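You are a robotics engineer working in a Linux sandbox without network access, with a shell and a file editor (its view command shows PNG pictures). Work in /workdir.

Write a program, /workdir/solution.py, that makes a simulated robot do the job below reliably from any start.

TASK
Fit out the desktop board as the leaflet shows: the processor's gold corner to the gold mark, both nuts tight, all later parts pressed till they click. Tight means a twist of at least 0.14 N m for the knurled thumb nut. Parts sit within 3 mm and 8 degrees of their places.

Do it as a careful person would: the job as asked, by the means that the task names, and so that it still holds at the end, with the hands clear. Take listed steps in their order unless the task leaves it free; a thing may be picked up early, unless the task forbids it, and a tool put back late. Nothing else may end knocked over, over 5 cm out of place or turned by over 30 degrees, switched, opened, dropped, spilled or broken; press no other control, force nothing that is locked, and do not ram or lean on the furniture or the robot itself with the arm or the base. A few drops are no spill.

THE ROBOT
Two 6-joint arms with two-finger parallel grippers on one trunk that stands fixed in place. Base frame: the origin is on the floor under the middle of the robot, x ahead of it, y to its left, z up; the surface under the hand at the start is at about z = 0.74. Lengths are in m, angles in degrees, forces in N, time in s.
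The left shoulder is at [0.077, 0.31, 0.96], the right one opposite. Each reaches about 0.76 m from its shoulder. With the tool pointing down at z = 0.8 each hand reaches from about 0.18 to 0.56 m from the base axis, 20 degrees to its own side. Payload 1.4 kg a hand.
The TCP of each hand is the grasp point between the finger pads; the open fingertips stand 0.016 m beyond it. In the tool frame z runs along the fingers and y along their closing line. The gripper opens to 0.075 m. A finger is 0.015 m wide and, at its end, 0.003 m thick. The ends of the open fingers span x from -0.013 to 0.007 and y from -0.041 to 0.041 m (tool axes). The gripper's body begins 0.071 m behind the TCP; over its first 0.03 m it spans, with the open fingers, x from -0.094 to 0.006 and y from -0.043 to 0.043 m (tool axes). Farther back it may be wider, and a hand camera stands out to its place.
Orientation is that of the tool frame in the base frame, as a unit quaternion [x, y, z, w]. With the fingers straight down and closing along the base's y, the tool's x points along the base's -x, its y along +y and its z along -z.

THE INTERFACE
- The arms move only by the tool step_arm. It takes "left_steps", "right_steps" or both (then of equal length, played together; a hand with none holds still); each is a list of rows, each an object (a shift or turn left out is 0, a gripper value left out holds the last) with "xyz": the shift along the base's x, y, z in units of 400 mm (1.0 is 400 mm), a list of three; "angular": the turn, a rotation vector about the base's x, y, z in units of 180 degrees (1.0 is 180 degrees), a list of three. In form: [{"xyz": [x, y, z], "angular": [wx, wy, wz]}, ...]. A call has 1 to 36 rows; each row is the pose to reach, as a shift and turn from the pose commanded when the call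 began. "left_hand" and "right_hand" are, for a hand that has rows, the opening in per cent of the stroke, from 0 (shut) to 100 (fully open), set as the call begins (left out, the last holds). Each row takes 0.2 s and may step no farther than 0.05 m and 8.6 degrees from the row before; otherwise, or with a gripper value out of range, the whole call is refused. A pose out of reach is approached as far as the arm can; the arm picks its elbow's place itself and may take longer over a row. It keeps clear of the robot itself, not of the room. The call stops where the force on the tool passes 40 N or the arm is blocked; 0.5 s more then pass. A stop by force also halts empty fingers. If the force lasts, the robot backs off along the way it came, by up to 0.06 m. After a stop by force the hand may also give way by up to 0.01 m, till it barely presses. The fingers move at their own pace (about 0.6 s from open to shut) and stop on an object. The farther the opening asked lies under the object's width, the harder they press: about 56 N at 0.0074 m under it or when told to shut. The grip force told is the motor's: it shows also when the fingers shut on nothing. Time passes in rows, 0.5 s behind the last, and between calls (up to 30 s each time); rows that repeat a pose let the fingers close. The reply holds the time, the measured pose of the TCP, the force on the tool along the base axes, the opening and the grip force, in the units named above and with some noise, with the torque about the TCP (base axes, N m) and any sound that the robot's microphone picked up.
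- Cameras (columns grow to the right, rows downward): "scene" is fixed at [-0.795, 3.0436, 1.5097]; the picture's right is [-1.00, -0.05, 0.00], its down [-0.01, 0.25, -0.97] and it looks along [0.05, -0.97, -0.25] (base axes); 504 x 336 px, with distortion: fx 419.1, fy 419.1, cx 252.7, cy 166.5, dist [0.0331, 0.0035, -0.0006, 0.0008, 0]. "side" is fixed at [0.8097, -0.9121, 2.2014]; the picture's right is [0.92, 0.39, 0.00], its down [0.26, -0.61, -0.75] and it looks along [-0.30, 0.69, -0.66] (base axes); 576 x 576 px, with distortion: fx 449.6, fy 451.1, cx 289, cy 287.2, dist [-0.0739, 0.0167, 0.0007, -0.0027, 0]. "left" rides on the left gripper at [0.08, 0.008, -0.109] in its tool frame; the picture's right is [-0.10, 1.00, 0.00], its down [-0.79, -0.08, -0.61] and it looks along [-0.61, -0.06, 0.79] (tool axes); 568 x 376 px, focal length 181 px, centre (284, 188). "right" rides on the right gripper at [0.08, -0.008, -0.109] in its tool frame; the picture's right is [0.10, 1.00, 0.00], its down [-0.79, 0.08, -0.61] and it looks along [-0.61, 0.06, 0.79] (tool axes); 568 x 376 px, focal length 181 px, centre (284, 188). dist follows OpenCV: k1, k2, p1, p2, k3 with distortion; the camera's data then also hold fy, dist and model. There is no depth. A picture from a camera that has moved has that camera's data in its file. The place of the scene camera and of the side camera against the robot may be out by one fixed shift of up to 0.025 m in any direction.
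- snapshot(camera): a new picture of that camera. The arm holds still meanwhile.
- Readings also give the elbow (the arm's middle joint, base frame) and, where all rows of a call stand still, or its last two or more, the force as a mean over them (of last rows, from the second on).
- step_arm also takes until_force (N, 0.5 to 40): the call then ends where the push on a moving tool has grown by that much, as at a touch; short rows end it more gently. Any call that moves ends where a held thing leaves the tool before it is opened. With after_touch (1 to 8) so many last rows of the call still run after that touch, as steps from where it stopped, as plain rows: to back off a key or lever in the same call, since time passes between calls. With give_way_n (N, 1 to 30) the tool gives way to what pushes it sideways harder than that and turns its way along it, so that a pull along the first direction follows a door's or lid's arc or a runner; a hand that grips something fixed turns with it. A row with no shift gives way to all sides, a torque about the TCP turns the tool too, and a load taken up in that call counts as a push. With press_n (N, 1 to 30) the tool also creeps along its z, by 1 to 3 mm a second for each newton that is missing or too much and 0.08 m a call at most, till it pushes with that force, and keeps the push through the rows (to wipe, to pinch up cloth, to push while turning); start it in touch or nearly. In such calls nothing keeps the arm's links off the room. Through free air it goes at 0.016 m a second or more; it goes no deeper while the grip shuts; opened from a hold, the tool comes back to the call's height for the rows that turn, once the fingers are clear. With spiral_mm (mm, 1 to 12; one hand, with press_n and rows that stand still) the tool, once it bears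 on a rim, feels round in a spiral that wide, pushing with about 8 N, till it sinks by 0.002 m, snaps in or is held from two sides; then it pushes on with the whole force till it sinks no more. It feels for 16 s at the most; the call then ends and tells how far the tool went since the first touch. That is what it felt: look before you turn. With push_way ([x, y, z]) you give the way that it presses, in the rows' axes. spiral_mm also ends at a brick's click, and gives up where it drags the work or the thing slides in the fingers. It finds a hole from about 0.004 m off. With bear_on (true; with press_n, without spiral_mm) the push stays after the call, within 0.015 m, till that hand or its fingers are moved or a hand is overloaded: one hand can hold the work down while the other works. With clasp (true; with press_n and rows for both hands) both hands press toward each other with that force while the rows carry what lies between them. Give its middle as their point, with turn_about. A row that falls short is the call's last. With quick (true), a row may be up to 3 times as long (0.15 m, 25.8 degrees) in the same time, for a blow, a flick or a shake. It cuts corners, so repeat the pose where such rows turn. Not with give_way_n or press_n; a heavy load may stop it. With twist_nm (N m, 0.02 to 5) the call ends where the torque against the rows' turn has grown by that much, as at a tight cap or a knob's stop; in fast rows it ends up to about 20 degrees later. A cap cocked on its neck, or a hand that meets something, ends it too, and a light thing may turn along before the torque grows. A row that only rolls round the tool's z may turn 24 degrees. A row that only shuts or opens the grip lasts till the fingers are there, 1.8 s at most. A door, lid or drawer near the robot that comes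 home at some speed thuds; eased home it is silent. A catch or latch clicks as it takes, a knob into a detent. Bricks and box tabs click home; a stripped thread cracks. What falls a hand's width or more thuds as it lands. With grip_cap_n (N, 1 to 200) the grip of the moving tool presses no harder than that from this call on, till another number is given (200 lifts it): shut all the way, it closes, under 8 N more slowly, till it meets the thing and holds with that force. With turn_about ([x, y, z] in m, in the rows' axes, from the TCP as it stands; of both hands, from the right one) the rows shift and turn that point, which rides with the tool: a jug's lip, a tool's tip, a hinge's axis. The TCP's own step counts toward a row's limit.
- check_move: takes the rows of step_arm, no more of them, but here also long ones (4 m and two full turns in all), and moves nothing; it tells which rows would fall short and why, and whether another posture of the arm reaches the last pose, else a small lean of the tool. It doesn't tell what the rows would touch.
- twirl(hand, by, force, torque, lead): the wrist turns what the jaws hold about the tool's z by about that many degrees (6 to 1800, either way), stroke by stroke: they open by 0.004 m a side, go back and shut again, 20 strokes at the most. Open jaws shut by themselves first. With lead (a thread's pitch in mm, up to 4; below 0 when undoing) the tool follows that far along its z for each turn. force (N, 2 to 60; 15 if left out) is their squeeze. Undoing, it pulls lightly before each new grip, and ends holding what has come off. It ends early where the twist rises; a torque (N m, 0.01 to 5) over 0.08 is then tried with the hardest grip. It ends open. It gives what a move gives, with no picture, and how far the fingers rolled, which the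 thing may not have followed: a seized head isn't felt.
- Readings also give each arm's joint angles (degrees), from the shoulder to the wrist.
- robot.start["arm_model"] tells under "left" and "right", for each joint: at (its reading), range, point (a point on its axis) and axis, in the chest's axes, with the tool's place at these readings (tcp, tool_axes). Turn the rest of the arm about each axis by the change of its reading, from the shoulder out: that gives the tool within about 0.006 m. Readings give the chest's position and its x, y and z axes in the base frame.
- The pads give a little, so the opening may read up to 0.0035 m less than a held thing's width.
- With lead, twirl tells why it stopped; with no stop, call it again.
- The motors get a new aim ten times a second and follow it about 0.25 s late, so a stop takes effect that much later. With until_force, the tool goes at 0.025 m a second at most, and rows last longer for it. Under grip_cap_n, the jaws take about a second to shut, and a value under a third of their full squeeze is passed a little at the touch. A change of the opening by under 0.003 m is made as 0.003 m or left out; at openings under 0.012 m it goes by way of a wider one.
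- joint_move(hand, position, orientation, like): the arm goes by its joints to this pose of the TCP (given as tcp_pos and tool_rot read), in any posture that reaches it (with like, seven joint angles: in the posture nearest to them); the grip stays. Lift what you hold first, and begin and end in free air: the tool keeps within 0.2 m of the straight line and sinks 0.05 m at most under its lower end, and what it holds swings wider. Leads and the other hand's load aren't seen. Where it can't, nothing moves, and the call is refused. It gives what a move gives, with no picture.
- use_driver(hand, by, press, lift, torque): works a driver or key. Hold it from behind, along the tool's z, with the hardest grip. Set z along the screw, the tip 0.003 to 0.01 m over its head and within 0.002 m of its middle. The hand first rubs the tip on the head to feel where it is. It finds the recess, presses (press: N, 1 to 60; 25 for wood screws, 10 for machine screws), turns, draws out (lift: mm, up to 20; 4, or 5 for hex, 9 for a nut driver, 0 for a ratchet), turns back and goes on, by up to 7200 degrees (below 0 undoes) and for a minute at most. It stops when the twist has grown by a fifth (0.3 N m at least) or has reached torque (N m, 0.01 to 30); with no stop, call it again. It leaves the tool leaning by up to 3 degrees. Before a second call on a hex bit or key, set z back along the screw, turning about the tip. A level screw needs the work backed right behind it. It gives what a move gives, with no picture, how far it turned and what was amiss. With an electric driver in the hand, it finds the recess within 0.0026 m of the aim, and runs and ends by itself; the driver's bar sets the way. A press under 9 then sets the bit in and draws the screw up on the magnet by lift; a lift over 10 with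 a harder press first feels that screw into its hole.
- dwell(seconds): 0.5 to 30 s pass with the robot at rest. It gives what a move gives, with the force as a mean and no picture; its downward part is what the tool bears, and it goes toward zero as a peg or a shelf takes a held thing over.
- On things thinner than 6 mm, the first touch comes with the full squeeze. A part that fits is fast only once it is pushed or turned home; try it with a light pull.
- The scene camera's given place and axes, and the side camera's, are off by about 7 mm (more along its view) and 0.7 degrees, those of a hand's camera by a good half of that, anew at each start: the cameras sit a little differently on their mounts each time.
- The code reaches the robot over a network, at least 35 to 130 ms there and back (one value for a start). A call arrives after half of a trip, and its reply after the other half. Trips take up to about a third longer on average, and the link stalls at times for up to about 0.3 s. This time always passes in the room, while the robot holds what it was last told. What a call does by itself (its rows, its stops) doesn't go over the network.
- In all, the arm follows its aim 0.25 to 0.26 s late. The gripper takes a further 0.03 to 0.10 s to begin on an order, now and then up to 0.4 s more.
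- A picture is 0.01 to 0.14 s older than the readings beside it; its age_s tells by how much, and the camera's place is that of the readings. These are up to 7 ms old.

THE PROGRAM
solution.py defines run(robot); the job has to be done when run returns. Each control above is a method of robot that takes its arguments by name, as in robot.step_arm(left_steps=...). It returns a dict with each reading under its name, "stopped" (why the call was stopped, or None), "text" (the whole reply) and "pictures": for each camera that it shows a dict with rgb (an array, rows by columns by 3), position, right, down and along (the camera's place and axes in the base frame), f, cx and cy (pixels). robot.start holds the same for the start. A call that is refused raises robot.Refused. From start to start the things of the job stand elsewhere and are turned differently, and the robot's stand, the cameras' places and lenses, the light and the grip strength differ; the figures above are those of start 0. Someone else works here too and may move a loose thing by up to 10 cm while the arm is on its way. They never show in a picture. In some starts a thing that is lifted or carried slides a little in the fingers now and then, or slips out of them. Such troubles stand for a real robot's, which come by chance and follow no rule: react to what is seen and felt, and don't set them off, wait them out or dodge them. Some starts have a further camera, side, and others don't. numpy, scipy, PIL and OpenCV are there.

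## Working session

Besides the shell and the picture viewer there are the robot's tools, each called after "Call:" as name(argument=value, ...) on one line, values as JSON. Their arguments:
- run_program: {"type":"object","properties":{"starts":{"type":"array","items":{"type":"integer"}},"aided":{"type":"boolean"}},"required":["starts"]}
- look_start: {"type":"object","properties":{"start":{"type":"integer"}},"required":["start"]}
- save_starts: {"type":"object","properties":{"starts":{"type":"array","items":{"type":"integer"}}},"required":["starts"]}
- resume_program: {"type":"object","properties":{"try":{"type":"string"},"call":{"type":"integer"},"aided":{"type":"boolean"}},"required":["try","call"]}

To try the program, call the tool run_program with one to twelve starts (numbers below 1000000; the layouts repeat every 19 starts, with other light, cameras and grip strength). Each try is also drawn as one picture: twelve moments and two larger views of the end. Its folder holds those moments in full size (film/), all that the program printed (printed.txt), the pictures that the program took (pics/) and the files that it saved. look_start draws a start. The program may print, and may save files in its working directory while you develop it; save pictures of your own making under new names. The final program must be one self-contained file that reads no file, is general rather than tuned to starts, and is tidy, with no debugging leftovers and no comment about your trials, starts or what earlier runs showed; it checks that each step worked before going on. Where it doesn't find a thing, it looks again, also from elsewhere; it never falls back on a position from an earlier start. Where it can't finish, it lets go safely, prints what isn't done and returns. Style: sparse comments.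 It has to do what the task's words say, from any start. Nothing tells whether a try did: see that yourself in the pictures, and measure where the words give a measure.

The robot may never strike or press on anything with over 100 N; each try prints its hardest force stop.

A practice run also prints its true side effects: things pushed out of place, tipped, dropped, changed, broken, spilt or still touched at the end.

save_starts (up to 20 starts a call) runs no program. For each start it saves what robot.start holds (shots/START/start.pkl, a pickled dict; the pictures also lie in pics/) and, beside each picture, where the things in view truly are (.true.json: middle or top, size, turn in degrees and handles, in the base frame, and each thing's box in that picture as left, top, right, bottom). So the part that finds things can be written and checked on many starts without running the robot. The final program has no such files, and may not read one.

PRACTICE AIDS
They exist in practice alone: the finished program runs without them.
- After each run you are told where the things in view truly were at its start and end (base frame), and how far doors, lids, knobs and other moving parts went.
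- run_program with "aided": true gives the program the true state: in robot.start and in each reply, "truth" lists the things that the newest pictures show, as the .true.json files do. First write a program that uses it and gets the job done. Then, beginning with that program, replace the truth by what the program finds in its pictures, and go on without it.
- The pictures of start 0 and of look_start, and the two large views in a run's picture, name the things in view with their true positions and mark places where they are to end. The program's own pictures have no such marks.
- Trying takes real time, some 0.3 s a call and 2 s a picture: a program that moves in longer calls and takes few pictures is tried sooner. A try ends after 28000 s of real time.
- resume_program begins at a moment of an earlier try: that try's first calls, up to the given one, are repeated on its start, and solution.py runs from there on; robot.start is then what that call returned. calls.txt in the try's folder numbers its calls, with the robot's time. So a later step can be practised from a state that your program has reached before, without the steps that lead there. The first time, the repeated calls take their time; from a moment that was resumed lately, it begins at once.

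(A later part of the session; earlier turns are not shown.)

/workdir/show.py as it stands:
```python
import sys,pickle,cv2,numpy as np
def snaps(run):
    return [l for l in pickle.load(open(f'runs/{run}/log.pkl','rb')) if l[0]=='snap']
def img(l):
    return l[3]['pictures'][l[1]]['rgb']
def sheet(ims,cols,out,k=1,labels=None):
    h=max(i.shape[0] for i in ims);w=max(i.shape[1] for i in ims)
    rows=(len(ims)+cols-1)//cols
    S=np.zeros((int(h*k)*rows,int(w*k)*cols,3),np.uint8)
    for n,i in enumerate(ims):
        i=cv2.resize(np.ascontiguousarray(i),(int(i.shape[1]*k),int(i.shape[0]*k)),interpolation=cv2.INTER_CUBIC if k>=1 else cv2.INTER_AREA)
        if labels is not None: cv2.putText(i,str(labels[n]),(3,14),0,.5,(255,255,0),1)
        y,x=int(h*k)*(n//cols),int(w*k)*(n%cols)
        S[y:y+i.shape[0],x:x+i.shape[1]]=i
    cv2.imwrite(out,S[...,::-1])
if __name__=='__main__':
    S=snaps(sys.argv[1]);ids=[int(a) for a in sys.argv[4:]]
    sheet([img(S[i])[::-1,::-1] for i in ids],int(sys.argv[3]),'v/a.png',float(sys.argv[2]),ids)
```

```bash
cd /workdir; cat src/b_render.py src/c_models.py src/d_track.py
```

```text
# ---------------------------------------------------------------- solids and their pictures

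WIDTH, HEIGHT, FOCAL = 568, 376, 181.0
CENTRE = np.array([283.5, 187.5])


class Solid:
    """A convex body within planes. One that isn't hard is only a mark on another."""

    def __init__(self, normals, offsets, corners, colour, hard=True):
        self.normals, self.offsets, self.corners, self.colour, self.hard = normals, offsets, corners, colour, hard


def prism(outline, axis, extent, colour, hard=True):
    """A polygon drawn out along an axis. Here and below lengths are given in mm."""
    outline = np.array(outline, float) * MM
    i, j = (axis + 1) % 3, (axis + 2) % 3
    edges = np.roll(outline, -1, 0) - outline
    out = np.c_[edges[:, 1], -edges[:, 0]] / norm(edges)[:, None]
    out *= np.sign(out[0] @ (outline[0] - outline.mean(0)))
    low, high = sorted(np.array(span(extent)) * MM)
    normals, corners = np.zeros((len(out) + 2, 3)), np.zeros((2 * len(out), 3))
    normals[:-2, [i, j]], normals[-2:, axis] = out, (-1, 1)
    corners[:, [i, j]], corners[:, axis] = np.tile(outline, (2, 1)), np.repeat([low, high], len(out))
    return Solid(normals, np.r_[(out * outline).sum(1), -low, high], corners, colour, hard)


def taper(first, last, colour, hard=True):
    """The body between two level rectangles, each given as x bounds, y bounds and z."""
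    corners = np.array([[(x, y, z) for x, y in ((a, c), (b, c), (b, d), (a, d))] for (a, b), (c, d), z in (first, last)]) * MM
    normals = np.vstack([np.cross(np.roll(corners[0], -1, 0) - corners[0], corners[1] - corners[0]), Z, Z])
    points = np.vstack([corners[0], corners[:, 0]])
    normals *= (np.sign(((points - corners.mean((0, 1))) * normals).sum(1)) / norm(normals))[:, None]
    return Solid(normals, (normals * points).sum(1), corners.reshape(8, 3), colour, hard)


def span(extent):
    return (-extent / 2, extent / 2) if np.isscalar(extent) else tuple(extent)


def box(x, y, z, colour, at=(0, 0), hard=True):
    """Each extent is a pair of bounds, or one size about the middle."""
    (x0, x1), (y0, y1) = np.add(span(x), at[0]), np.add(span(y), at[1])
    return prism([(x0, y0), (x1, y0), (x1, y1), (x0, y1)], 2, z, colour, hard)


def disc(at, diameter, extent, colour, axis=2, hard=True, sides=12):
    angles = (np.arange(sides) + 0.5) * 2 * np.pi / sides
    outline = np.add(at, 1.015 * diameter / 2 * np.c_[np.cos(angles), np.sin(angles)])
    return prism(outline, axis, extent, colour, hard)


class Model:
    def __init__(self, solids):
        self.solids = solids
        self.normals = np.vstack([s.normals for s in solids])
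        self.offsets = np.concatenate([s.offsets for s in solids])
        self.colours = np.vstack([np.tile(s.colour, (len(s.offsets), 1)) for s in solids]).astype(np.float32)
        self.ends = np.cumsum([0] + [len(s.offsets) for s in solids])
        self.bounds = np.array([(s.corners.min(0), s.corners.max(0)) for s in solids])
        self.boxes = np.array([list(itertools.product(*b.T)) for b in self.bounds])
        self.low, self.high = self.bounds[:, 0].min(0), self.bounds[:, 1].max(0)
        self.middle = (self.low + self.high) / 2
        self.corners = np.vstack([s.corners for s in solids])
        self.hulls = [s.corners for s in solids if s.hard]


def project(camera, points):
    local = (points - camera[:3, 3]) @ camera[:3, :3]
    return local[..., :2] / np.maximum(local[..., 2:], 0.004) * FOCAL + CENTRE


def rays(camera, pixels):
    return np.concatenate([(pixels - CENTRE) / FOCAL, np.ones_like(pixels[..., :1])], -1) @ camera[:3, :3].T


def window(camera, points, margin):
    pixels = project(camera, points)
    low = np.clip(pixels.min(0) - margin, 0, (WIDTH, HEIGHT)).astype(int)
    high = np.clip(pixels.max(0) + margin + 1, 0, (WIDTH, HEIGHT)).astype(int)
    return (*low, *high)


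def shade(normals):
    return 0.66 + 0.34 * normals[:, 2:]


def render(things, camera, frame, zoom=2):
    """Face colours, and the face, inverse depth and thing at each subpixel. things: (model, pose) pairs."""
    u0, v0, u1, v1 = frame
    size = np.array([u1 - u0, v1 - v0]) * zoom
    us, vs = [((start + (np.arange(n) + 0.5) / zoom - 0.5 - c) / FOCAL).astype(np.float32)
              for start, n, c in zip((u0, v0), size, CENTRE)]
    near = np.zeros(size[::-1], np.float32)
    face = np.zeros(size[::-1], np.int32)
    colours, owners = [np.zeros((1, 3))], [-1]
    for index, (model, T) in enumerate(things):
        M = inv(camera) @ T
        normals = model.normals @ M[:3, :3].T
        offsets = model.offsets + normals @ M[:3, 3]
        planes = (normals / np.where(abs(offsets) < 1e-7, 1e-7, offsets)[:, None]).astype(np.float32)
        corners = model.boxes @ M[:3, :3].T + M[:3, 3]
        pixels = (project(np.eye(4), corners) - (u0, v0) + 0.5) * zoom
        lows, highs = np.clip(pixels.min(1), 0, size).astype(int), np.clip(pixels.max(1) + 1, 0, size).astype(int)
        for k in np.flatnonzero((highs > lows).all(1) & (corners[..., 2].max(1) > 0.004)):
            (a, b), (c, d) = lows[k], highs[k]
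            ids = np.arange(model.ends[k], model.ends[k + 1])
            front = offsets[ids] <= -1e-7
            if not front.any():
                continue
            P = planes[ids, :, None, None]
            w = (P[:, 0] * us[a:c] + P[:, 2]) + P[:, 1] * vs[b:d, None]
            entry = w[front].min(0)
            hit = (entry > w[~front].max(0)) & (entry > near[b:d, a:c])
            np.copyto(near[b:d, a:c], entry, where=hit)
            for n in np.flatnonzero(front):
                np.copyto(face[b:d, a:c], ids[n] + len(owners), where=hit & (w[n] == entry))
        colours.append(model.colours * shade(model.normals @ T[:3, :3].T))
        owners += [index] * len(offsets)
    return np.vstack(colours).astype(np.float32), face, near, np.array(owners)[face]


def shrink(image, zoom):
    return cv2.resize(image.astype(np.float32), (image.shape[1] // zoom, image.shape[0] // zoom),
                      interpolation=cv2.INTER_AREA)


def blur(image, sigma):
    return cv2.GaussianBlur(image, (0, 0), sigma)


# ---------------------------------------------------------------- the board and its parts

WHITE, BLACK, SLIT = (185, 185, 178), (52, 52, 54), (40, 40, 40)
SILVER, STEEL, GREY = (165, 168, 170), (130, 132, 136), (92, 94, 100)
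GOLD, RED, GREEN = (190, 150, 60), (175, 58, 55), (65, 130, 88)
BLUE, MAT, PINK, WOOD = (48, 76, 130), (65, 104, 131), (190, 152, 162), (190, 162, 115)
GROUNDS = np.float32([MAT, PINK, WOOD])
TABLE_Z, BOARD_Z = 0.74, 0.754
SOCKET = (-48, -15)
STUDS = ((-48, 43), (-48, -73))


def rim(at, inner, wall, height, colour, gap=0):
    x, y = np.divide(inner, 2)
    solids = [box(2 * (x + wall), (s * y, s * (y + wall)), height, colour, at) for s in (1, -1)]
    runs = [(gap / 2, y), (-y, -gap / 2)] if gap else [(-y, y)]
    return solids + [box((s * x, s * (x + wall)), run, height, colour, at) for s in (1, -1) for run in runs]


def tray(at, inner, wall, floor, height, colour, gap=0):
    return rim(at, inner, wall, (0, height), colour, gap) + [box(*inner, (0, floor), colour, at)]


def slot(at, outer, height, colour, wall=2.3):
    return [box(*outer, (0, height), colour, at),
            box(*np.subtract(outer, 2 * wall), (0, height + 0.03), np.multiply(colour, 0.3), at, False)]


def board_solids():
    solids = [box(244, 244, (-1.6, 0), BLUE), box(255, 255, (-14, -8.7), BLACK), box(23, 299, (-14, -10.5), BLACK)]
    solids += [disc((0, y), 9, (-11, -7.2), WHITE) for y in (-139.7, 139.7)]
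    solids += [disc((x, y), 6, (0, 1.5), SILVER, hard=False) for x in (-116, 116) for y in (-116, 116)]
    solids += tray(SOCKET, (40.5, 40.5), 3, 3, 5.7, WHITE, 20) + tray((62, 38), (36.6, 36.6), 1.9, 1.5, 4, BLACK, 20)
    solids += tray((14, -20), (22.6, 80.7), 1.9, 2, 9, BLACK, 34) + [box(22, (22.3, 27.5), (0, 5.5), WHITE, (14, 0))]
    solids += tray((104, 102), (12.8, 12.8), 2, 1, 4.3, WHITE)
    for y in (18, -48):
        solids += tray((-109, y), (14.6, 56.6), 1.8, 1, 3.5, BLACK, 26)
    for at, length in (((58, -14), 27.4), ((54, -70), 31.4), ((62, 98), 19.4), ((104, 66), 19.4), ((108, -50), 89.4)):
        solids += slot(at, (7.4, length), 6.2, WHITE, 1.8)
    solids += slot((18, 50), (8.1, 24.3), 8.5, BLACK, 2)
    for y, colour in ((106, WHITE), (96, BLACK), (86, WHITE), (76, BLACK)):
        solids += slot((-42, y), (138.2, 7.5), 6, colour, 2.4)
        solids += [box(5, 7.5, (0, 10.6), colour, (-42 + x, y)) for x in (-71.6, 71.6)]
    for at in STUDS:
        solids += [disc(at, 9, (0, 13.8), STEEL), disc(at, 5, (13.8, 31.5), SILVER)]
    for x, length, height in ((-16, 24, 27.6), (-46, 22, 15.6), (-72, 18, 29.6), (-96, 18, 25.6)):
        solids.append(box(length, 22, (0, height), SILVER, (x, -111)))
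    for k in range(10):
        at = (-93.5, 38 - 13 * k)
        solids += [disc(at, 6.1, (0, 6.8), SILVER, sides=8), disc(at, 4.2, (0, 6.85), (160, 70, 75), 2, False, 8)]
    return solids + [prism([(-85, 28.5), (-85, 16), (-72.5, 16)], 2, (0, 0.05), GOLD, False)]


BOARD = Model(board_solids())


FOAMS = {'network card': ((3, -36), (38, 61), 27), 'wireless module': ((-61, -36), (17, 36), 23),
         'start button': ((-104, -74), (16, 28), 15), 'security module': ((-123, -18), (16, 28), 15),
         'clock cell': ((75, -80), (12, 24), 20), 'video card': ((144, 0), (22, 110), 86)}


def rack_solids():
    solids = [box(318, 212, (0, 5), PINK)] + [box(150, 20, (5, 11), PINK, (-75, y)) for y in (34, 80)]
    for at, size, length in FOAMS.values():
        solids += [box(*size, (5, 11), PINK, at), box(2.8, length, (5, 11.03), SLIT, at, False)]
    return solids


RACK, PAD = Model(rack_solids()), Model([box(150, 212, (0, 5), PINK)])


def processor():
    return [box(40, 40, (0, 3), (55, 80, 62)), box(36.8, 36.8, (3, 7), (175, 176, 177)),
            prism([(-17, 17), (-5, 17), (-17, 5)], 2, (3, 7.03), GOLD, False)]


def socket_frame():
    return [box((s * 23.5, s * 37), 58, (0, 8), RED) for s in (1, -1)] + [
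        box(47, (s * 23.5, s * 29), (0, 8), RED) for s in (1, -1)]


def cooler():
    solids = [box(12.7, 116, (4, 7), GREY), box(58, 58, (7.6, 30), STEEL), box(38, 38, (0, 7.6), BLACK)]
    for y in (-58, 58):
        solids += [disc((0, y), 16, (4, 7), GREY), disc((0, y), 5.6, (4, 7.03), (40, 60, 80), hard=False)]
    return solids + rim((0, 0), (58.4, 58.4), 1.8, (27, 33.5), (70, 72, 76), 30)


def nut():
    return [disc((0, 0), 13.5, (0, 6.8), BLACK), disc((0, 0), 19.6, (6.8, 24), BLACK, sides=16),
            disc((0, 0), 4.6, (0, 24.03), (15, 15, 15), hard=False)]


def fan():
    return [box(58, 58, (0, 14.7), BLACK), disc((0, 0), 55, (0, 14.72), (38, 38, 38), 2, False, 20),
            disc((0, 0), 18, (0, 14.8), (230, 160, 110), 2, False, 16)] + [
        disc((x, y), 4, (0, 15), SILVER, 2, False, 8) for x in (-24.5, 24.5) for y in (-24.5, 24.5)]


def square_sink():
    places = np.linspace(-16.4, 16.4, 7)
    return [box(36, 36, (0, 4), np.multiply(GOLD, 0.5))] + [
        box(3.2, 3.2, (4, 15), np.multiply(GOLD, 0.8), (x, y)) for x in places for y in places]


def long_sink():
    return [box(14, 56, (0, 9.7), GREY)] + [box(14, 1.1, (9.7, 24), GREY, (0, y)) for y in np.linspace(-27.45, 27.45, 14)]


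def cell():
    return [disc((0, 10), 20, 3.2, SILVER, axis=0, sides=20)]


def drive():
    return [box(22, 80, (0, 2), (40, 90, 55)), box(21, (35, 40), (0, 2.05), GOLD, hard=False),
            box(18.3, (-36.4, 32.2), (2, 3.5), (215, 215, 215)), box((5.4, 9.15), (-36.4, 32.2), (2, 3.53), (40, 80, 150), hard=False)]


def drive_sink():
    return [box(22, 80, (0, 11), (42, 66, 116))]


def memory():
    return [box(133, 7, (4.4, 34), RED), box((31, 62), 7.4, (29, 34.2), (200, 200, 200), hard=False),
            box((-66, 8), 2, (0, 4.4), GOLD), box((10, 66), 2, (0, 4.4), GOLD)]


def module(width, length, top, tongue, colour):
    return [box(width, length, (5, top), colour), box(2.2, tongue, (0, 5), GOLD)]


def wireless():
    return module(9, 30, 32, 22, SILVER) + [disc((0, y), 4, (32, 35), GOLD, sides=8) for y in (-8, 8)]


def start_button():
    return module(12.5, 20, 20, 14, (210, 170, 30)) + [disc((0, 0), 11, (20, 22), BLACK)]


def security():
    return module(8, 18, 24, 14, (110, 70, 150))


def buzzer():
    return [disc((0, 0), 12, (0, 16), BLACK, sides=16), disc((0, 0), 2.5, (0, 16.1), SILVER, 2, False, 8)]


def network_card():
    return [box(2, (-38, 26), (5, 52), GREEN), box(2, (-13, -6), (0, 5), GOLD), box(2, (-4, 13), (0, 5), GOLD),
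            box((-15, 1), (-40, -38), (7, 54), SILVER)]


def video_card():
    solids = [box(2, (-72, 73), (5, 68), (25, 30, 28)), box((-16, -1), (-68, 72), (9, 65), BLACK),
              box((-16, 1), (-73.2, -72), (6, 70), SILVER), box((-12, -4), (-55, 60), (10, 65.1), (60, 170, 80), hard=False)]
    return solids + [disc((y, 37), 14, (-16.3, -2), (60, 150, 80), 0, False) for y in (-32, 35)]


FINGER = ((14.6, -7, 0.05, 2.7), (-12.2, -30.5, 0.85, 7.5), (-54, -67.6, 3.5, 24.7), (-62, -75, 3.8, 25))


def fingers(opening):
    """Both fingers in the tool frame, from sections that give z, the back's x, and the inner and outer y."""
    sections = [[((back, 5.5), s * (opening / MM / 2 + np.array([inner, outer])), z) for z, back, inner, outer in FINGER]
                for s in (1, -1)]
    return Model([taper(a, b, BLACK) for finger in sections for a, b in zip(finger, finger[1:])])


def palm(opening):
    """The gripper's body and the fingers' sliders."""
    return Model([box((-94, 6), 88, (-101, -71), BLACK), box((-80, 6), opening / MM + 52, (-76, -60), BLACK),
                  box((-70, 14), 76, (-90, -76), BLACK), disc((-44, 0), 76, (-166, -100), BLACK)])

# ---------------------------------------------------------------- fitting a model to pictures

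class View:
    """One picture of a hand camera with the state of its arm."""

    def __init__(self, side, rgb, q, lag, opening):
        self.side, self.pixels, self.q, self.lag, self.opening = side, rgb, q, lag, opening
        self.camera = self.tool = self.backdrop = self.strange = None
        self.hand = []
        self.gain = np.ones(3, np.float32)
        self.blocked = np.zeros((HEIGHT, WIDTH), np.uint8)

    def crop(self, frame):
        return self.pixels[frame[1]:frame[3], frame[0]:frame[2]].astype(np.float32) / self.gain


def sample(image, points):
    flat = points.reshape(len(points), -1, 2).astype(np.float32)
    values = cv2.remap(image, flat[..., 0], flat[..., 1], cv2.INTER_LINEAR, borderMode=cv2.BORDER_REPLICATE)
    return values.reshape(points.shape[:-1] + image.shape[2:])


def surroundings(real, cover, scale=1.0):
    """The picture with the covered pixels filled in from around them."""
    known = cv2.erode((cover < 0.01).astype(np.float32), np.ones((2 * int(scale + 1) + 1,) * 2))
    total, weight = 1e-6 * real.mean((0, 1)), 1e-6
    for sigma, share in ((2.5 * scale, 1), (8 * scale, 0.02)):
        total = total + share * blur(real * known[..., None], sigma)
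        weight = weight + share * blur(known, sigma)[..., None]
    return total / weight


def tint(colours, face, zoom, behind, real, usable):
    """Draws the face colours toward those in the picture."""
    rows = face.ravel()
    fine = lambda image: cv2.resize(image, face.shape[::-1], interpolation=cv2.INTER_NEAREST)
    area = np.bincount(rows, fine(usable.astype(np.float32)).ravel(), len(colours))[:, None] / zoom ** 2
    fitted = colours.copy()
    for _ in range(3):
        miss = (real - blur(shrink(fitted[face], zoom) + behind, 0.6)) * usable[..., None]
        sums = np.stack([np.bincount(rows, fine(miss[..., c].copy()).ravel(), len(colours)) for c in range(3)], 1)
        fitted[1:] += ((1.3 * sums / zoom ** 2 + 1.5 * (colours - fitted)) / (area + 3))[1:]
    return fitted


class Edges:
    """Points on the visible edges of a model, each with its likeliest offsets in the picture."""

    STEP, HALF = 0.5, 6

    def __init__(self, view, model, T, others, reach, scale=1.0, adapt=False, most=500):
        self.camera, self.count = view.camera, 0
        frame = window(view.camera, apply(T, model.corners), reach + 6 * scale)
        if min(frame[2] - frame[0], frame[3] - frame[1]) < 8:
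            return
        zoom = 3 if (frame[2] - frame[0]) * (frame[3] - frame[1]) < 16000 else 2
        colours, face, near, owner = render([(model, T)] + others, view.camera, frame, zoom)
        real, cover = view.crop(frame), shrink(owner >= 0, zoom)
        behind = (1 - cover)[..., None] * surroundings(real, cover, scale)
        if adapt:
            colours = tint(colours, face, zoom, behind, real, view.blocked[frame[1]:frame[3], frame[0]:frame[2]] == 0)
        expected = blur(shrink(colours[face], zoom) + behind, 0.8 * scale)
        real = blur(real, 0.8 * np.sqrt(scale ** 2 - 0.6))
        kernel = np.ones((2 * zoom + 1,) * 2)
        own, rest = [cv2.dilate(near * mask, kernel)[zoom // 2::zoom, zoom // 2::zoom] for mask in (owner == 0, owner > 0)]
        usable = (own > 0) & (rest < own * 1.002) & (view.blocked[frame[1]:frame[3], frame[0]:frame[2]] == 0)
        usable[:3], usable[-3:], usable[:, :3], usable[:, -3:] = False, False, False, False
        at, normals = self.strongest(expected, usable, scale, most)
        self.count = len(at)
        if self.count:
            self.pixels, self.normals, self.scale = at + frame[:2], normals, scale
            depth = 1 / own[at[:, 1].astype(int), at[:, 0].astype(int)]
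            self.points = apply(inv(T), view.camera[:3, 3] + rays(view.camera, self.pixels) * depth[:, None])
            self.match(expected, real, at, reach)

    @staticmethod
    def strongest(image, usable, scale, most):
        gx, gy = [cv2.Scharr(image, cv2.CV_32F, *d) / 32 for d in ((1, 0), (0, 1))]
        xx, yy, xy = (gx * gx).sum(2), (gy * gy).sum(2), (gx * gy).sum(2)
        strength = np.sqrt(xx + yy) * scale / np.sqrt(image.mean(2) + 20)
        v, u = np.nonzero(usable & (strength > 0.55))
        at = np.c_[u, v].astype(float)
        if not len(at):
            return at, at
        angle = 0.5 * np.arctan2(2 * xy[v, u], xx[v, u] - yy[v, u])
        normals = np.c_[np.cos(angle), np.sin(angle)]
        keep = np.flatnonzero((strength[v, u] >= sample(strength, at + normals)) &
                              (strength[v, u] >= sample(strength, at - normals)))
        keep = np.random.default_rng(0).permutation(keep)[:most]
        return at[keep], normals[keep]

    def match(self, expected, real, at, reach):
        step = self.STEP * self.scale
        n = int(np.ceil(reach / step)) + 1
        along = self.normals[:, ::-1] * (1, -1) * self.scale

        def profiles(image, half):
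            line = at[:, None] + self.normals[:, None] * (np.arange(-half, half + 1) * step)[:, None]
            return sum(sample(image, line + k * along[:, None]) for k in (-1, 0, 1)) / 3

        weights = np.exp(-0.5 * (np.arange(-self.HALF, self.HALF + 1) / 3.2) ** 2).astype(np.float32)
        weights /= weights.sum()
        want = profiles(expected, self.HALF).transpose(0, 2, 1)
        seen = np.lib.stride_tricks.sliding_window_view(profiles(real, self.HALF + n), len(weights), 1)
        want, seen = want - (want @ weights)[..., None], seen - (seen @ weights)[..., None]
        power = ((want ** 2) @ weights).sum(1)[:, None]
        score = np.einsum('nck,nsck->ns', want * weights, seen) / np.sqrt(
            power * (((seen ** 2) @ weights).sum(2) + 0.06 * power + 6))
        left, middle, right = score[:, :-2], score[:, 1:-1], score[:, 2:]
        peaks = np.where((middle >= left) & (middle > right), middle, 0)
        offsets = (np.arange(1 - n, n) + 0.5 * (right - left) / np.maximum(2 * middle - left - right, 1e-6)) * step
        best = np.argsort(-peaks, 1)[:, :3]
        self.offsets = np.take_along_axis(offsets, best, 1)
        self.quality = np.clip((np.take_along_axis(peaks, best, 1) - 0.4) / 0.5, 0, 1) ** 2

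    def linearise(self, T):
        """Present offsets of the points, and their change with a step of the model."""
        world = apply(T, self.points)
        local = (world - self.camera[:3, 3]) @ self.camera[:3, :3]
        ray = local[:, :2] / local[:, 2:]
        slope = np.c_[self.normals, -(self.normals * ray).sum(1)] * FOCAL / local[:, 2:] @ self.camera[:3, :3].T
        offsets = ((ray * FOCAL + CENTRE - self.pixels) * self.normals).sum(1)
        return offsets, np.c_[slope, np.cross(world - T[:3, 3], slope)]


class Fit:
    """The pose that best fits the edges, its covariance, and the share of edges that agree."""

    def __init__(self, model, prior, covariance, views, others=(), rounds=(1, 1), start=None, most=500):
        self.T, self.covariance = (prior if start is None else start), covariance
        self.information, self.share, self.count = np.zeros((6, 6)), 0.0, 0
        precision = np.linalg.inv(covariance)
        for k, scale in enumerate(rounds):
            reach = scale * (6 if k == 0 or scale > 1 else 3)
            sets = [Edges(v, model, self.T, list(others(v) if callable(others) else others), reach, scale,
                          scale == 1 and (k > 0 or len(rounds) == 1), most) for v in views]
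            sets = [e for e in sets if e.count]
            if not sets:
                return
            self.solve(sets, prior, precision, scale, reach / 2)

    def solve(self, sets, prior, precision, scale, width):
        offsets, quality = np.vstack([e.offsets for e in sets]), np.vstack([e.quality for e in sets])
        for sigma in np.r_[np.geomspace(width, 0.45 * scale, 6), [0.45 * scale] * 2]:
            now, J = [np.concatenate(a) for a in zip(*[e.linearise(self.T) for e in sets])]
            error = offsets - now[:, None]
            likely = quality * np.exp(-0.5 * (error / sigma) ** 2)
            likely /= likely.sum(1, keepdims=True) + 0.15
            weight = likely.sum(1)
            noise = (2.2 * sigma) ** 2
            self.information = (J.T * weight) @ J / noise
            self.covariance = np.linalg.inv(self.information + precision)
            pull = J.T @ (likely * error).sum(1) / noise + precision @ difference(prior, self.T)
            self.T = moved(self.T, self.covariance @ pull)
        self.share, self.count = weight.mean() * 1.15, weight.sum()
```

```bash
cd /workdir; cat t50.py t51.py tools/base.py src/z_dev.py
```

```text
exec(open('tools/base.py').read())
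P=pickle.load(open('data/poses.pkl','rb'));kinds={k.name:k for st in leaflet() for k in st};R=[];G={}
for s in range(19):
    cal,V=data(s);th=np.array([t['centre'] for t in truth(s)])
    a=np.array([apply(T,kinds[n].model.middle) for n,T,sh in P[s] if sh>.6 and n not in('video card','network card')]);b=th[norm(a[:,None]-th[None]).argmin(1)]
    w=np.ones(len(a))
    for it in range(4):
        ma,mb=w@a/w.sum(),w@b/w.sum();A,B=(a-ma)[:,:2],(b-mb)[:,:2];ang=np.arctan2(w@(A[:,0]*B[:,1]-A[:,1]*B[:,0]),w@(A*B).sum(1));D=pose(rz(ang),mb-rz(ang)@ma);r=norm(apply(D,a)-b);w=1/(1+(r/.002)**2)
    G[s]=D;print(s,'board mine',(cal.board[:3,3]*1e3).round(),'shift',((apply(D,cal.board[:3,3])-cal.board[:3,3])*1e3).round(1),'yaw %.2f res %.1f'%(ang/DEG,np.median(r)*1e3))
    for i,v in enumerate(V):
        c=v.camera.copy();f=Fit(BOARD,cal.board,spread(1,.3),[v],v.hand,rounds=(1,))
        if f.share>.7 and f.count>150: R.append((s,v.side,i,v.q,v.lag,D@c,cal.mount(v.side)))
pickle.dump((R,G),open('data/true_cams.pkl','wb'))
exec(open('tools/base.py').read())
R,G=pickle.load(open('data/true_cams.pkl','rb'))
for s,side in((2,'right'),(2,'left'),(13,'right'),(14,'right'),(1,'left'),(3,'right')):
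    print(s,side,'mount',mmdeg(difference([r for r in R if r[:2]==(s,side)][0][6],nominal_mount(side))).round(1))
    for r in sorted([r for r in R if r[:2]==(s,side)],key=lambda r:-r[3][2]):
        T=r[5]@inv(r[6]);q,room=ik(side,T);d=difference(T,told_pose(side,r[3]));Rz=rz(-r[3][0])
        print('   q',(r[3]/DEG).round(),'dq',((q-r[3])/DEG).round(1),'dp',(Rz@d[:3]*1e3).round(1),'dr',(Rz@d[3:]/DEG).round(1))
import sys,os,glob,pickle,time
os.chdir('/workdir');sys.path.insert(0,'/workdir')
for _f in sorted(glob.glob('src/[a-y]_*.py')): exec(compile(open(_f).read(),_f,'exec'))
from show import snaps,img,sheet
np.set_printoptions(precision=2,suppress=True,linewidth=170)
def gam(im,g=.6): return (255*np.clip(im/255,0,1)**g).astype(np.uint8)
def load8():
    ids,C=pickle.load(open('poses8.pkl','rb'));S=snaps('004_start8');return [img(S[i]) for i in ids],C
def outline(im,things,C,frame,k=5,g=.6,col=(255,255,0)):
    u0,v0,u1,v1=frame
    o=cv2.resize(gam(im[v0:v1,u0:u1],g),None,fx=k,fy=k,interpolation=cv2.INTER_CUBIC)
    if things:
        c,f,n,ow=render(things,C,frame,k);c=c[f]
        e=np.zeros(f.shape,bool);e[1:]|=abs(c[1:]-c[:-1]).max(2)>3;e[:,1:]|=abs(c[:,1:]-c[:,:-1]).max(2)>3
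        o[e]=(o[e]*.45+np.array(col)*.55).astype(np.uint8)
    return o[::-1,::-1]
sys.modules['sol']=sys.modules['__main__']
def mmdeg(d): return np.r_[d[:3]*1e3,d[3:]/DEG]
def data(s):
    cal,V=pickle.load(open('data/s%d.pkl'%s,'rb'))
    for v in V:
        v.blocked=outline_mask(v.camera,bodies_of([(palm(v.opening),v.tool)]),3);v.hand=[(fingers(v.opening),v.tool)];v.backdrop=None
        balance(v,np.ones(3),cal.board)
    return cal,V
def mosaic(cal,V,x,y,z,pitch=.001,power=6):
    g=np.stack(np.meshgrid(np.arange(x[1],x[0],-pitch),np.arange(y[1],y[0],-pitch),indexing='ij'),-1);p=apply(cal.board,np.c_[g.reshape(-1,2),np.full(g[...,0].size,z)]).reshape(g.shape[:2]+(3,));tot=0;wt=1e-9
    for v in V:
        px=project(v.camera,p);d=p-v.camera[:3,3];ok=(d@v.camera[:3,2]>.01)&(px>0).all(-1)&(px<(567,375)).all(-1)&(sample(v.blocked|outline_mask(v.camera,bodies_of(v.hand),2),px)==0)
        w=(ok*(-d[...,2]/norm(d)**2/5)**power)[...,None];tot=tot+w*sample(v.pixels/v.gain,px);wt=wt+w
    return np.clip(tot/wt,0,255).astype(np.uint8)
import json
def truth(s):
    th={}
    for f in glob.glob(f'shots/{s}/pics/*.true.json'):
        for t in json.load(open(f))['things']: th[(t['name'],tuple(t['centre']))]=t
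    return list(th.values())

import pickle, time, os
np.set_printoptions(precision=2, suppress=True, linewidth=170)
LOG = []
class Spy:
    def __init__(s, robot, n=0): s._r, s.start, s.Refused, s.n = robot, robot.start, robot.Refused, n
    def __getattr__(s, name):
        def call(**kw):
            s.n += 1
            r = getattr(s._r, name)(**kw)
            LOG.append((s.n, name, {k: v for k, v in kw.items() if 'steps' not in k}, {k: v for k, v in r.items() if k != 'pictures'}))
            return r
        return call
    def __reduce__(s): return (int, (s.n,))
def extra(r):
    return ' | '.join(l for l in r['text'].split('\n') if not re.match(r'(t:|chest|(left|right)[_ ](tcp_pos|tool_rot|ft_|grip_w|finger_f|joint|elbow|mean))', l))
def plain(o): return {k: v for k, v in o.__dict__.items()}
import sys,types
def _register():
    m=sys.modules['sol']=types.ModuleType('sol');m.__dict__.update(globals())
    for c in list(globals().values()):
        if isinstance(c,type) and c.__module__==__name__: c.__module__='sol'
        if isinstance(c,types.FunctionType) and c.__module__==__name__: c.__module__='sol'
def dump(o,name): _register();pickle.dump(o,open(name,'wb'))
class _Load(pickle.Unpickler):
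    def find_class(s,m,n): return globals()[n] if m in('sol','__main__') and n in globals() else super().find_class(m,n)
def undump(name): _register();return _Load(open(name,'rb')).load()
def mmdeg(d): return np.r_[d[:3]*1e3,d[3:]/DEG]
```

```bash
cd /workdir; python3 t51.py
```

```text
2 right mount [ 6.7 -1.3 -3.5  0.1  0.2  0.2]
   q [19. 19.  8. 43.  2. 72.] dq [-1.   4.7 -4.1  5.2  1.7 -4.6] dp [-6.1 -3.5 -9.4] dr [0.  4.7 3.9]
   q [21. 28.  5.  7. -9. 30.] dq [-0.8  4.6 -4.3  5.4  2.1 -4.2] dp [ -2.1  -4.7 -19.4] dr [-1.9  5.4  3.6]
   q [ 32.  27.   5.  22.  15. -20.] dq [-1.8  4.3 -4.1  5.9  2.1 -4.9] dp [ -3.6 -12.7 -12.4] dr [-1.3  3.9  3.3]
   q [24. 18.  2. 46. -4.  7.] dq [-1.4  4.8 -4.5  5.5  1.9 -4.6] dp [-3.6 -7.9 -7. ] dr [-0.2  5.   3.6]
   q [-11.  32.   1.  57.  -2.   4.] dq [ 0.2  5.1 -5.6  6.   1.3 -3.3] dp [-1.5  3.1  0.1] dr [1.6 4.6 3.5]
   q [ 33.  30.  -6.  52.   3. -61.] dq [-1.8  4.4 -4.4  5.8  1.6 -5.1] dp [ -3.6 -10.9  -7. ] dr [0.1 4.6 3.5]
   q [ 35.  40. -13.  63.  -1.   5.] dq [-1.8  4.7 -5.6  6.5  1.6 -5.1] dp [ -5.3 -12.7   0.2] dr [1.3 4.8 3.2]
2 left mount [ 6.6  0.4 -6.5 -0.2 -0.1  0.2]
   q [ 1. 27.  7. 55.  1. -1.] dq [ 0.2  1.4 -0.4  0.6 -0.2  0.2] dp [-0.6  0.7  0.2] dr [-0.2  0.5 -0.1]
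   q [-26.  24.   1.  48.  -1. -77.] dq [ 0.1  1.5 -0.6  1.  -0.2  0.2] dp [-1.8  0.4 -1.8] dr [ 0.2  1.  -0.1]
   q [-27.  35.  -4.  15.  12. -33.] dq [-0.1  1.2 -0.   0.5 -0.3  0.3] dp [-1.8 -1.1 -3.5] dr [ 0.4  0.8 -0.5]
   q [-38.  34.  -5.  27. -12.  17.] dq [ 0.3  1.1 -0.   0.6  0.   0.2] dp [-2.6  3.9 -3.4] dr [0.7 0.9 0.2]
   q [-36.  30. -15.  52.   9. -19.] dq [ 0.3  1.2 -0.1  0.5 -0.6  0.6] dp [-1.8  1.  -2.1] dr [ 0.3  0.8 -0.5]
   q [-40.  42. -17.  64.   0.  -1.] dq [ 0.5  1.3 -0.5  0.8 -0.2  0.4] dp [-1.8  4.2 -0.6] dr [0.4 0.8 0.1]
   q [-38.  39. -20.  60.  -1.  54.] dq [ 0.5  1.1 -0.1  0.5 -0.2  0.5] dp [-1.8  4.2 -1.2] dr [ 0.5  0.6 -0. ]
   q [-14.  51. -31.  39.   0.  -1.] dq [-0.   1.7 -1.2  1.4 -0.2  0.1] dp [-1.2 -0.3 -1.5] dr [ 0.1  0.9 -0.2]
   q [  3.  66. -62.  65.   1.  -1.] dq [-0.2  5.2 -8.5  5.1 -0.1  0.1] dp [-0.2 -2.4  0.4] dr [-0.1  0.8 -0.3]
13 right mount [-7.7  5.6 10.8 -0.1  0.2 -0.1]
   q [23. 18.  2. 45. -3.  8.] dq [-0.1  4.  -3.6  4.5 -2.3  2.5] dp [-2.7 -5.4 -5.7] dr [-1.6  3.8 -3.3]
   q [ 23.  32.  -4.  28.  23. -34.] dq [-0.2  3.9 -4.3  5.8 -2.3  2.4] dp [ -4.8  -7.1 -10.3] dr [-1.2  5.4 -3.3]
   q [10. 27. -4. 48.  8. 57.] dq [ 0.6  4.6 -4.9  5.6 -2.5  2.9] dp [-0.2 -1.5 -7.3] dr [-1.8  4.6 -2.9]
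   q [13. 36. -6. 12.  0. 20.] dq [ 0.7  3.6 -3.7  4.7 -2.2  2.9] dp [ -0.7   2.4 -11.5] dr [ 0.3  3.6 -2.9]
   q [ 25.  34. -14.  57.   5. -69.] dq [-0.3  4.3 -5.1  5.9 -2.4  2.2] dp [-6.2 -8.9 -2.4] dr [-2.4  4.4 -2.9]
   q [-19.  46. -23.  74.   2.  -3.] dq [ 1.3  4.9 -6.9  6.5 -2.3  3.9] dp [-0.3  5.8  4.6] dr [-2.6  3.5 -2.2]
   q [ 21.  47. -24.  74.   3.  -3.] dq [ 0.2  5.  -7.1  6.8 -2.5  2.6] dp [-1.2 -4.4  4.6] dr [-3.3  3.8 -2. ]
   q [  3.  57. -48.  46.   2.  -3.] dq [  0.8  10.3 -17.9  12.7  -2.2   3.3] dp [-1.9  4.4 -6.4] dr [-0.1  4.1 -3.1]
14 right mount [-0.9 -1.5 -0.1  0.   0.4  0.4]
   q [ 27.  21.  12.  22.  20. -29.] dq [-1.   4.  -3.6  5.8 -0.8 -0.4] dp [ -5.6 -10.9 -12. ] dr [-1.3  5.1 -1.1]
   q [11. 16. 11. 43.  6. 61.] dq [-0.   4.6 -4.1  5.4 -1.2  0.4] dp [-2.4 -3.5 -7.9] dr [-1.2  4.9 -0.8]
   q [15. 25. 11.  5. -1. 21.] dq [ 0.1  3.8 -3.5  4.8 -0.7  0.3] dp [ -1.3  -1.5 -13.7] dr [-0.5  4.2 -0.7]
   q [24. 18.  3. 45. -4.  8.] dq [-0.9  4.3 -3.8  4.9 -0.6 -0.2] dp [-4.  -8.6 -6.7] dr [-1.   4.5 -1. ]
   q [ 28.  24.   2.  51.   4. -66.] dq [-1.   4.1 -3.8  5.4 -1.2 -0.2] dp [ -7.  -11.2  -4.8] dr [-1.6  4.8 -1.1]
   q [-20.  32.  -1.  59.   0.  -1.] dq [ 1.1  4.2 -5.   5.8 -1.2  2. ] dp [-2.2  5.7  3. ] dr [-0.9  4.  -0.8]
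   q [27. 34. -3. 60.  1.  0.] dq [-1.1  4.3 -4.9  6.  -1.3  0. ] dp [ -4.5 -11.1   2.1] dr [-1.7  4.5 -1. ]
1 left mount [ 2.5  0.3 -3.4 -0.2 -0.3 -0.2]
   q [-36.  30. -15.  52.   9. -19.] dq [ 0.4 -0.7  2.4 -2.1 -2.3 -0.5] dp [-1.  -4.   0.4] dr [-1.7 -1.3 -0.1]
   q [ -9.  47. -24.  73.   2.  -1.] dq [ 0.9 -0.8  3.2 -3.1 -2.  -0.3] dp [ 0.2  0.8 -2. ] dr [-1.8 -1.7  1.4]
   q [-28.  42. -26.  60.   1. -76.] dq [ 0.4 -0.8  3.2 -2.6 -2.  -0.6] dp [-1.4 -2.4  1.1] dr [-1.7 -1.1  0.4]
   q [-38.  54. -40.  44. -11.  19.] dq [ 0.5 -1.6  5.1 -3.9 -1.7 -0.6] dp [-2.6  0.1 -0.6] dr [-1.1 -1.1  0. ]
   q [ -2.  56. -42.  46.   3.  -0.] dq [ 0.8 -1.8  5.2 -3.9 -2.3 -0.1] dp [-1.7  1.   2.4] dr [-2.  -1.5 -0.3]
   q [-41.  60. -49.  80.   2.  -0.] dq [ 0.5 -2.2  6.2 -4.5 -2.2 -0.7] dp [-1.6 -1.9 -3.3] dr [-1.6 -1.3  1.3]
   q [-18.  65. -55.  46.   2.  -0.] dq [ 0.5 -3.2  8.3 -5.4 -2.2 -0.3] dp [-3.2 -0.4  1.1] dr [-1.7 -1.3 -0.5]
   q [-39.  62. -61.  80.   0.  57.] dq [ 0.5 -4.3 10.6 -6.7 -2.  -0.6] dp [-3.2 -0.9 -3.7] dr [-1.4 -1.3  0.8]
3 right mount [ 4.2 -0.1 -6.1  0.1 -0.2  0.1]
   q [ 24.  28.   4.  32.  19. -28.] dq [ 0.9 -1.9  3.8 -5.1 -0.2 -1.6] dp [3.6 4.9 6.6] dr [-1.3 -4.6  2.2]
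   q [10. 24.  3. 53.  5. 63.] dq [ 0.7 -1.7  3.3 -4.6  0.2 -2.4] dp [1.9 4.5 4.1] dr [-0.5 -4.2  3.1]
   q [13. 32.  2. 16. -2. 23.] dq [ 0.9 -2.   4.2 -5.1  0.2 -2.4] dp [-0.5  7.1 10.4] dr [-1.7 -3.8  2.9]
   q [23. 18.  1. 47. -4.  8.] dq [ 0.8 -1.9  3.5 -4.5  0.4 -1.8] dp [3.1 5.4 5.6] dr [-0.9 -3.8  2.6]
   q [24. 35. -3. 63. -0.  3.] dq [ 1.2 -1.9  4.  -5.5  0.6 -2.1] dp [ 5.1  6.6 -1.6] dr [ 0.3 -4.3  3.3]
   q [-19.  35.  -4.  64.  -1.   4.] dq [-0.2 -1.7  3.8 -5.5  0.  -3.1] dp [ 6.  -2.9 -1.8] dr [ 0.5 -4.3  2.9]
   q [ 25.  31.  -6.  60.   5. -69.] dq [ 0.9 -2.3  4.7 -5.8  0.  -1.6] dp [5.6 6.  2.8] dr [-0.6 -4.5  2.6]
   q [  4.  60. -49.  54.  -0.   3.] dq [ 0.5 -5.1 11.2 -8.7  0.3 -2.5] dp [-0.9  4.2  5.6] dr [-0.9 -3.5  2.9]
```

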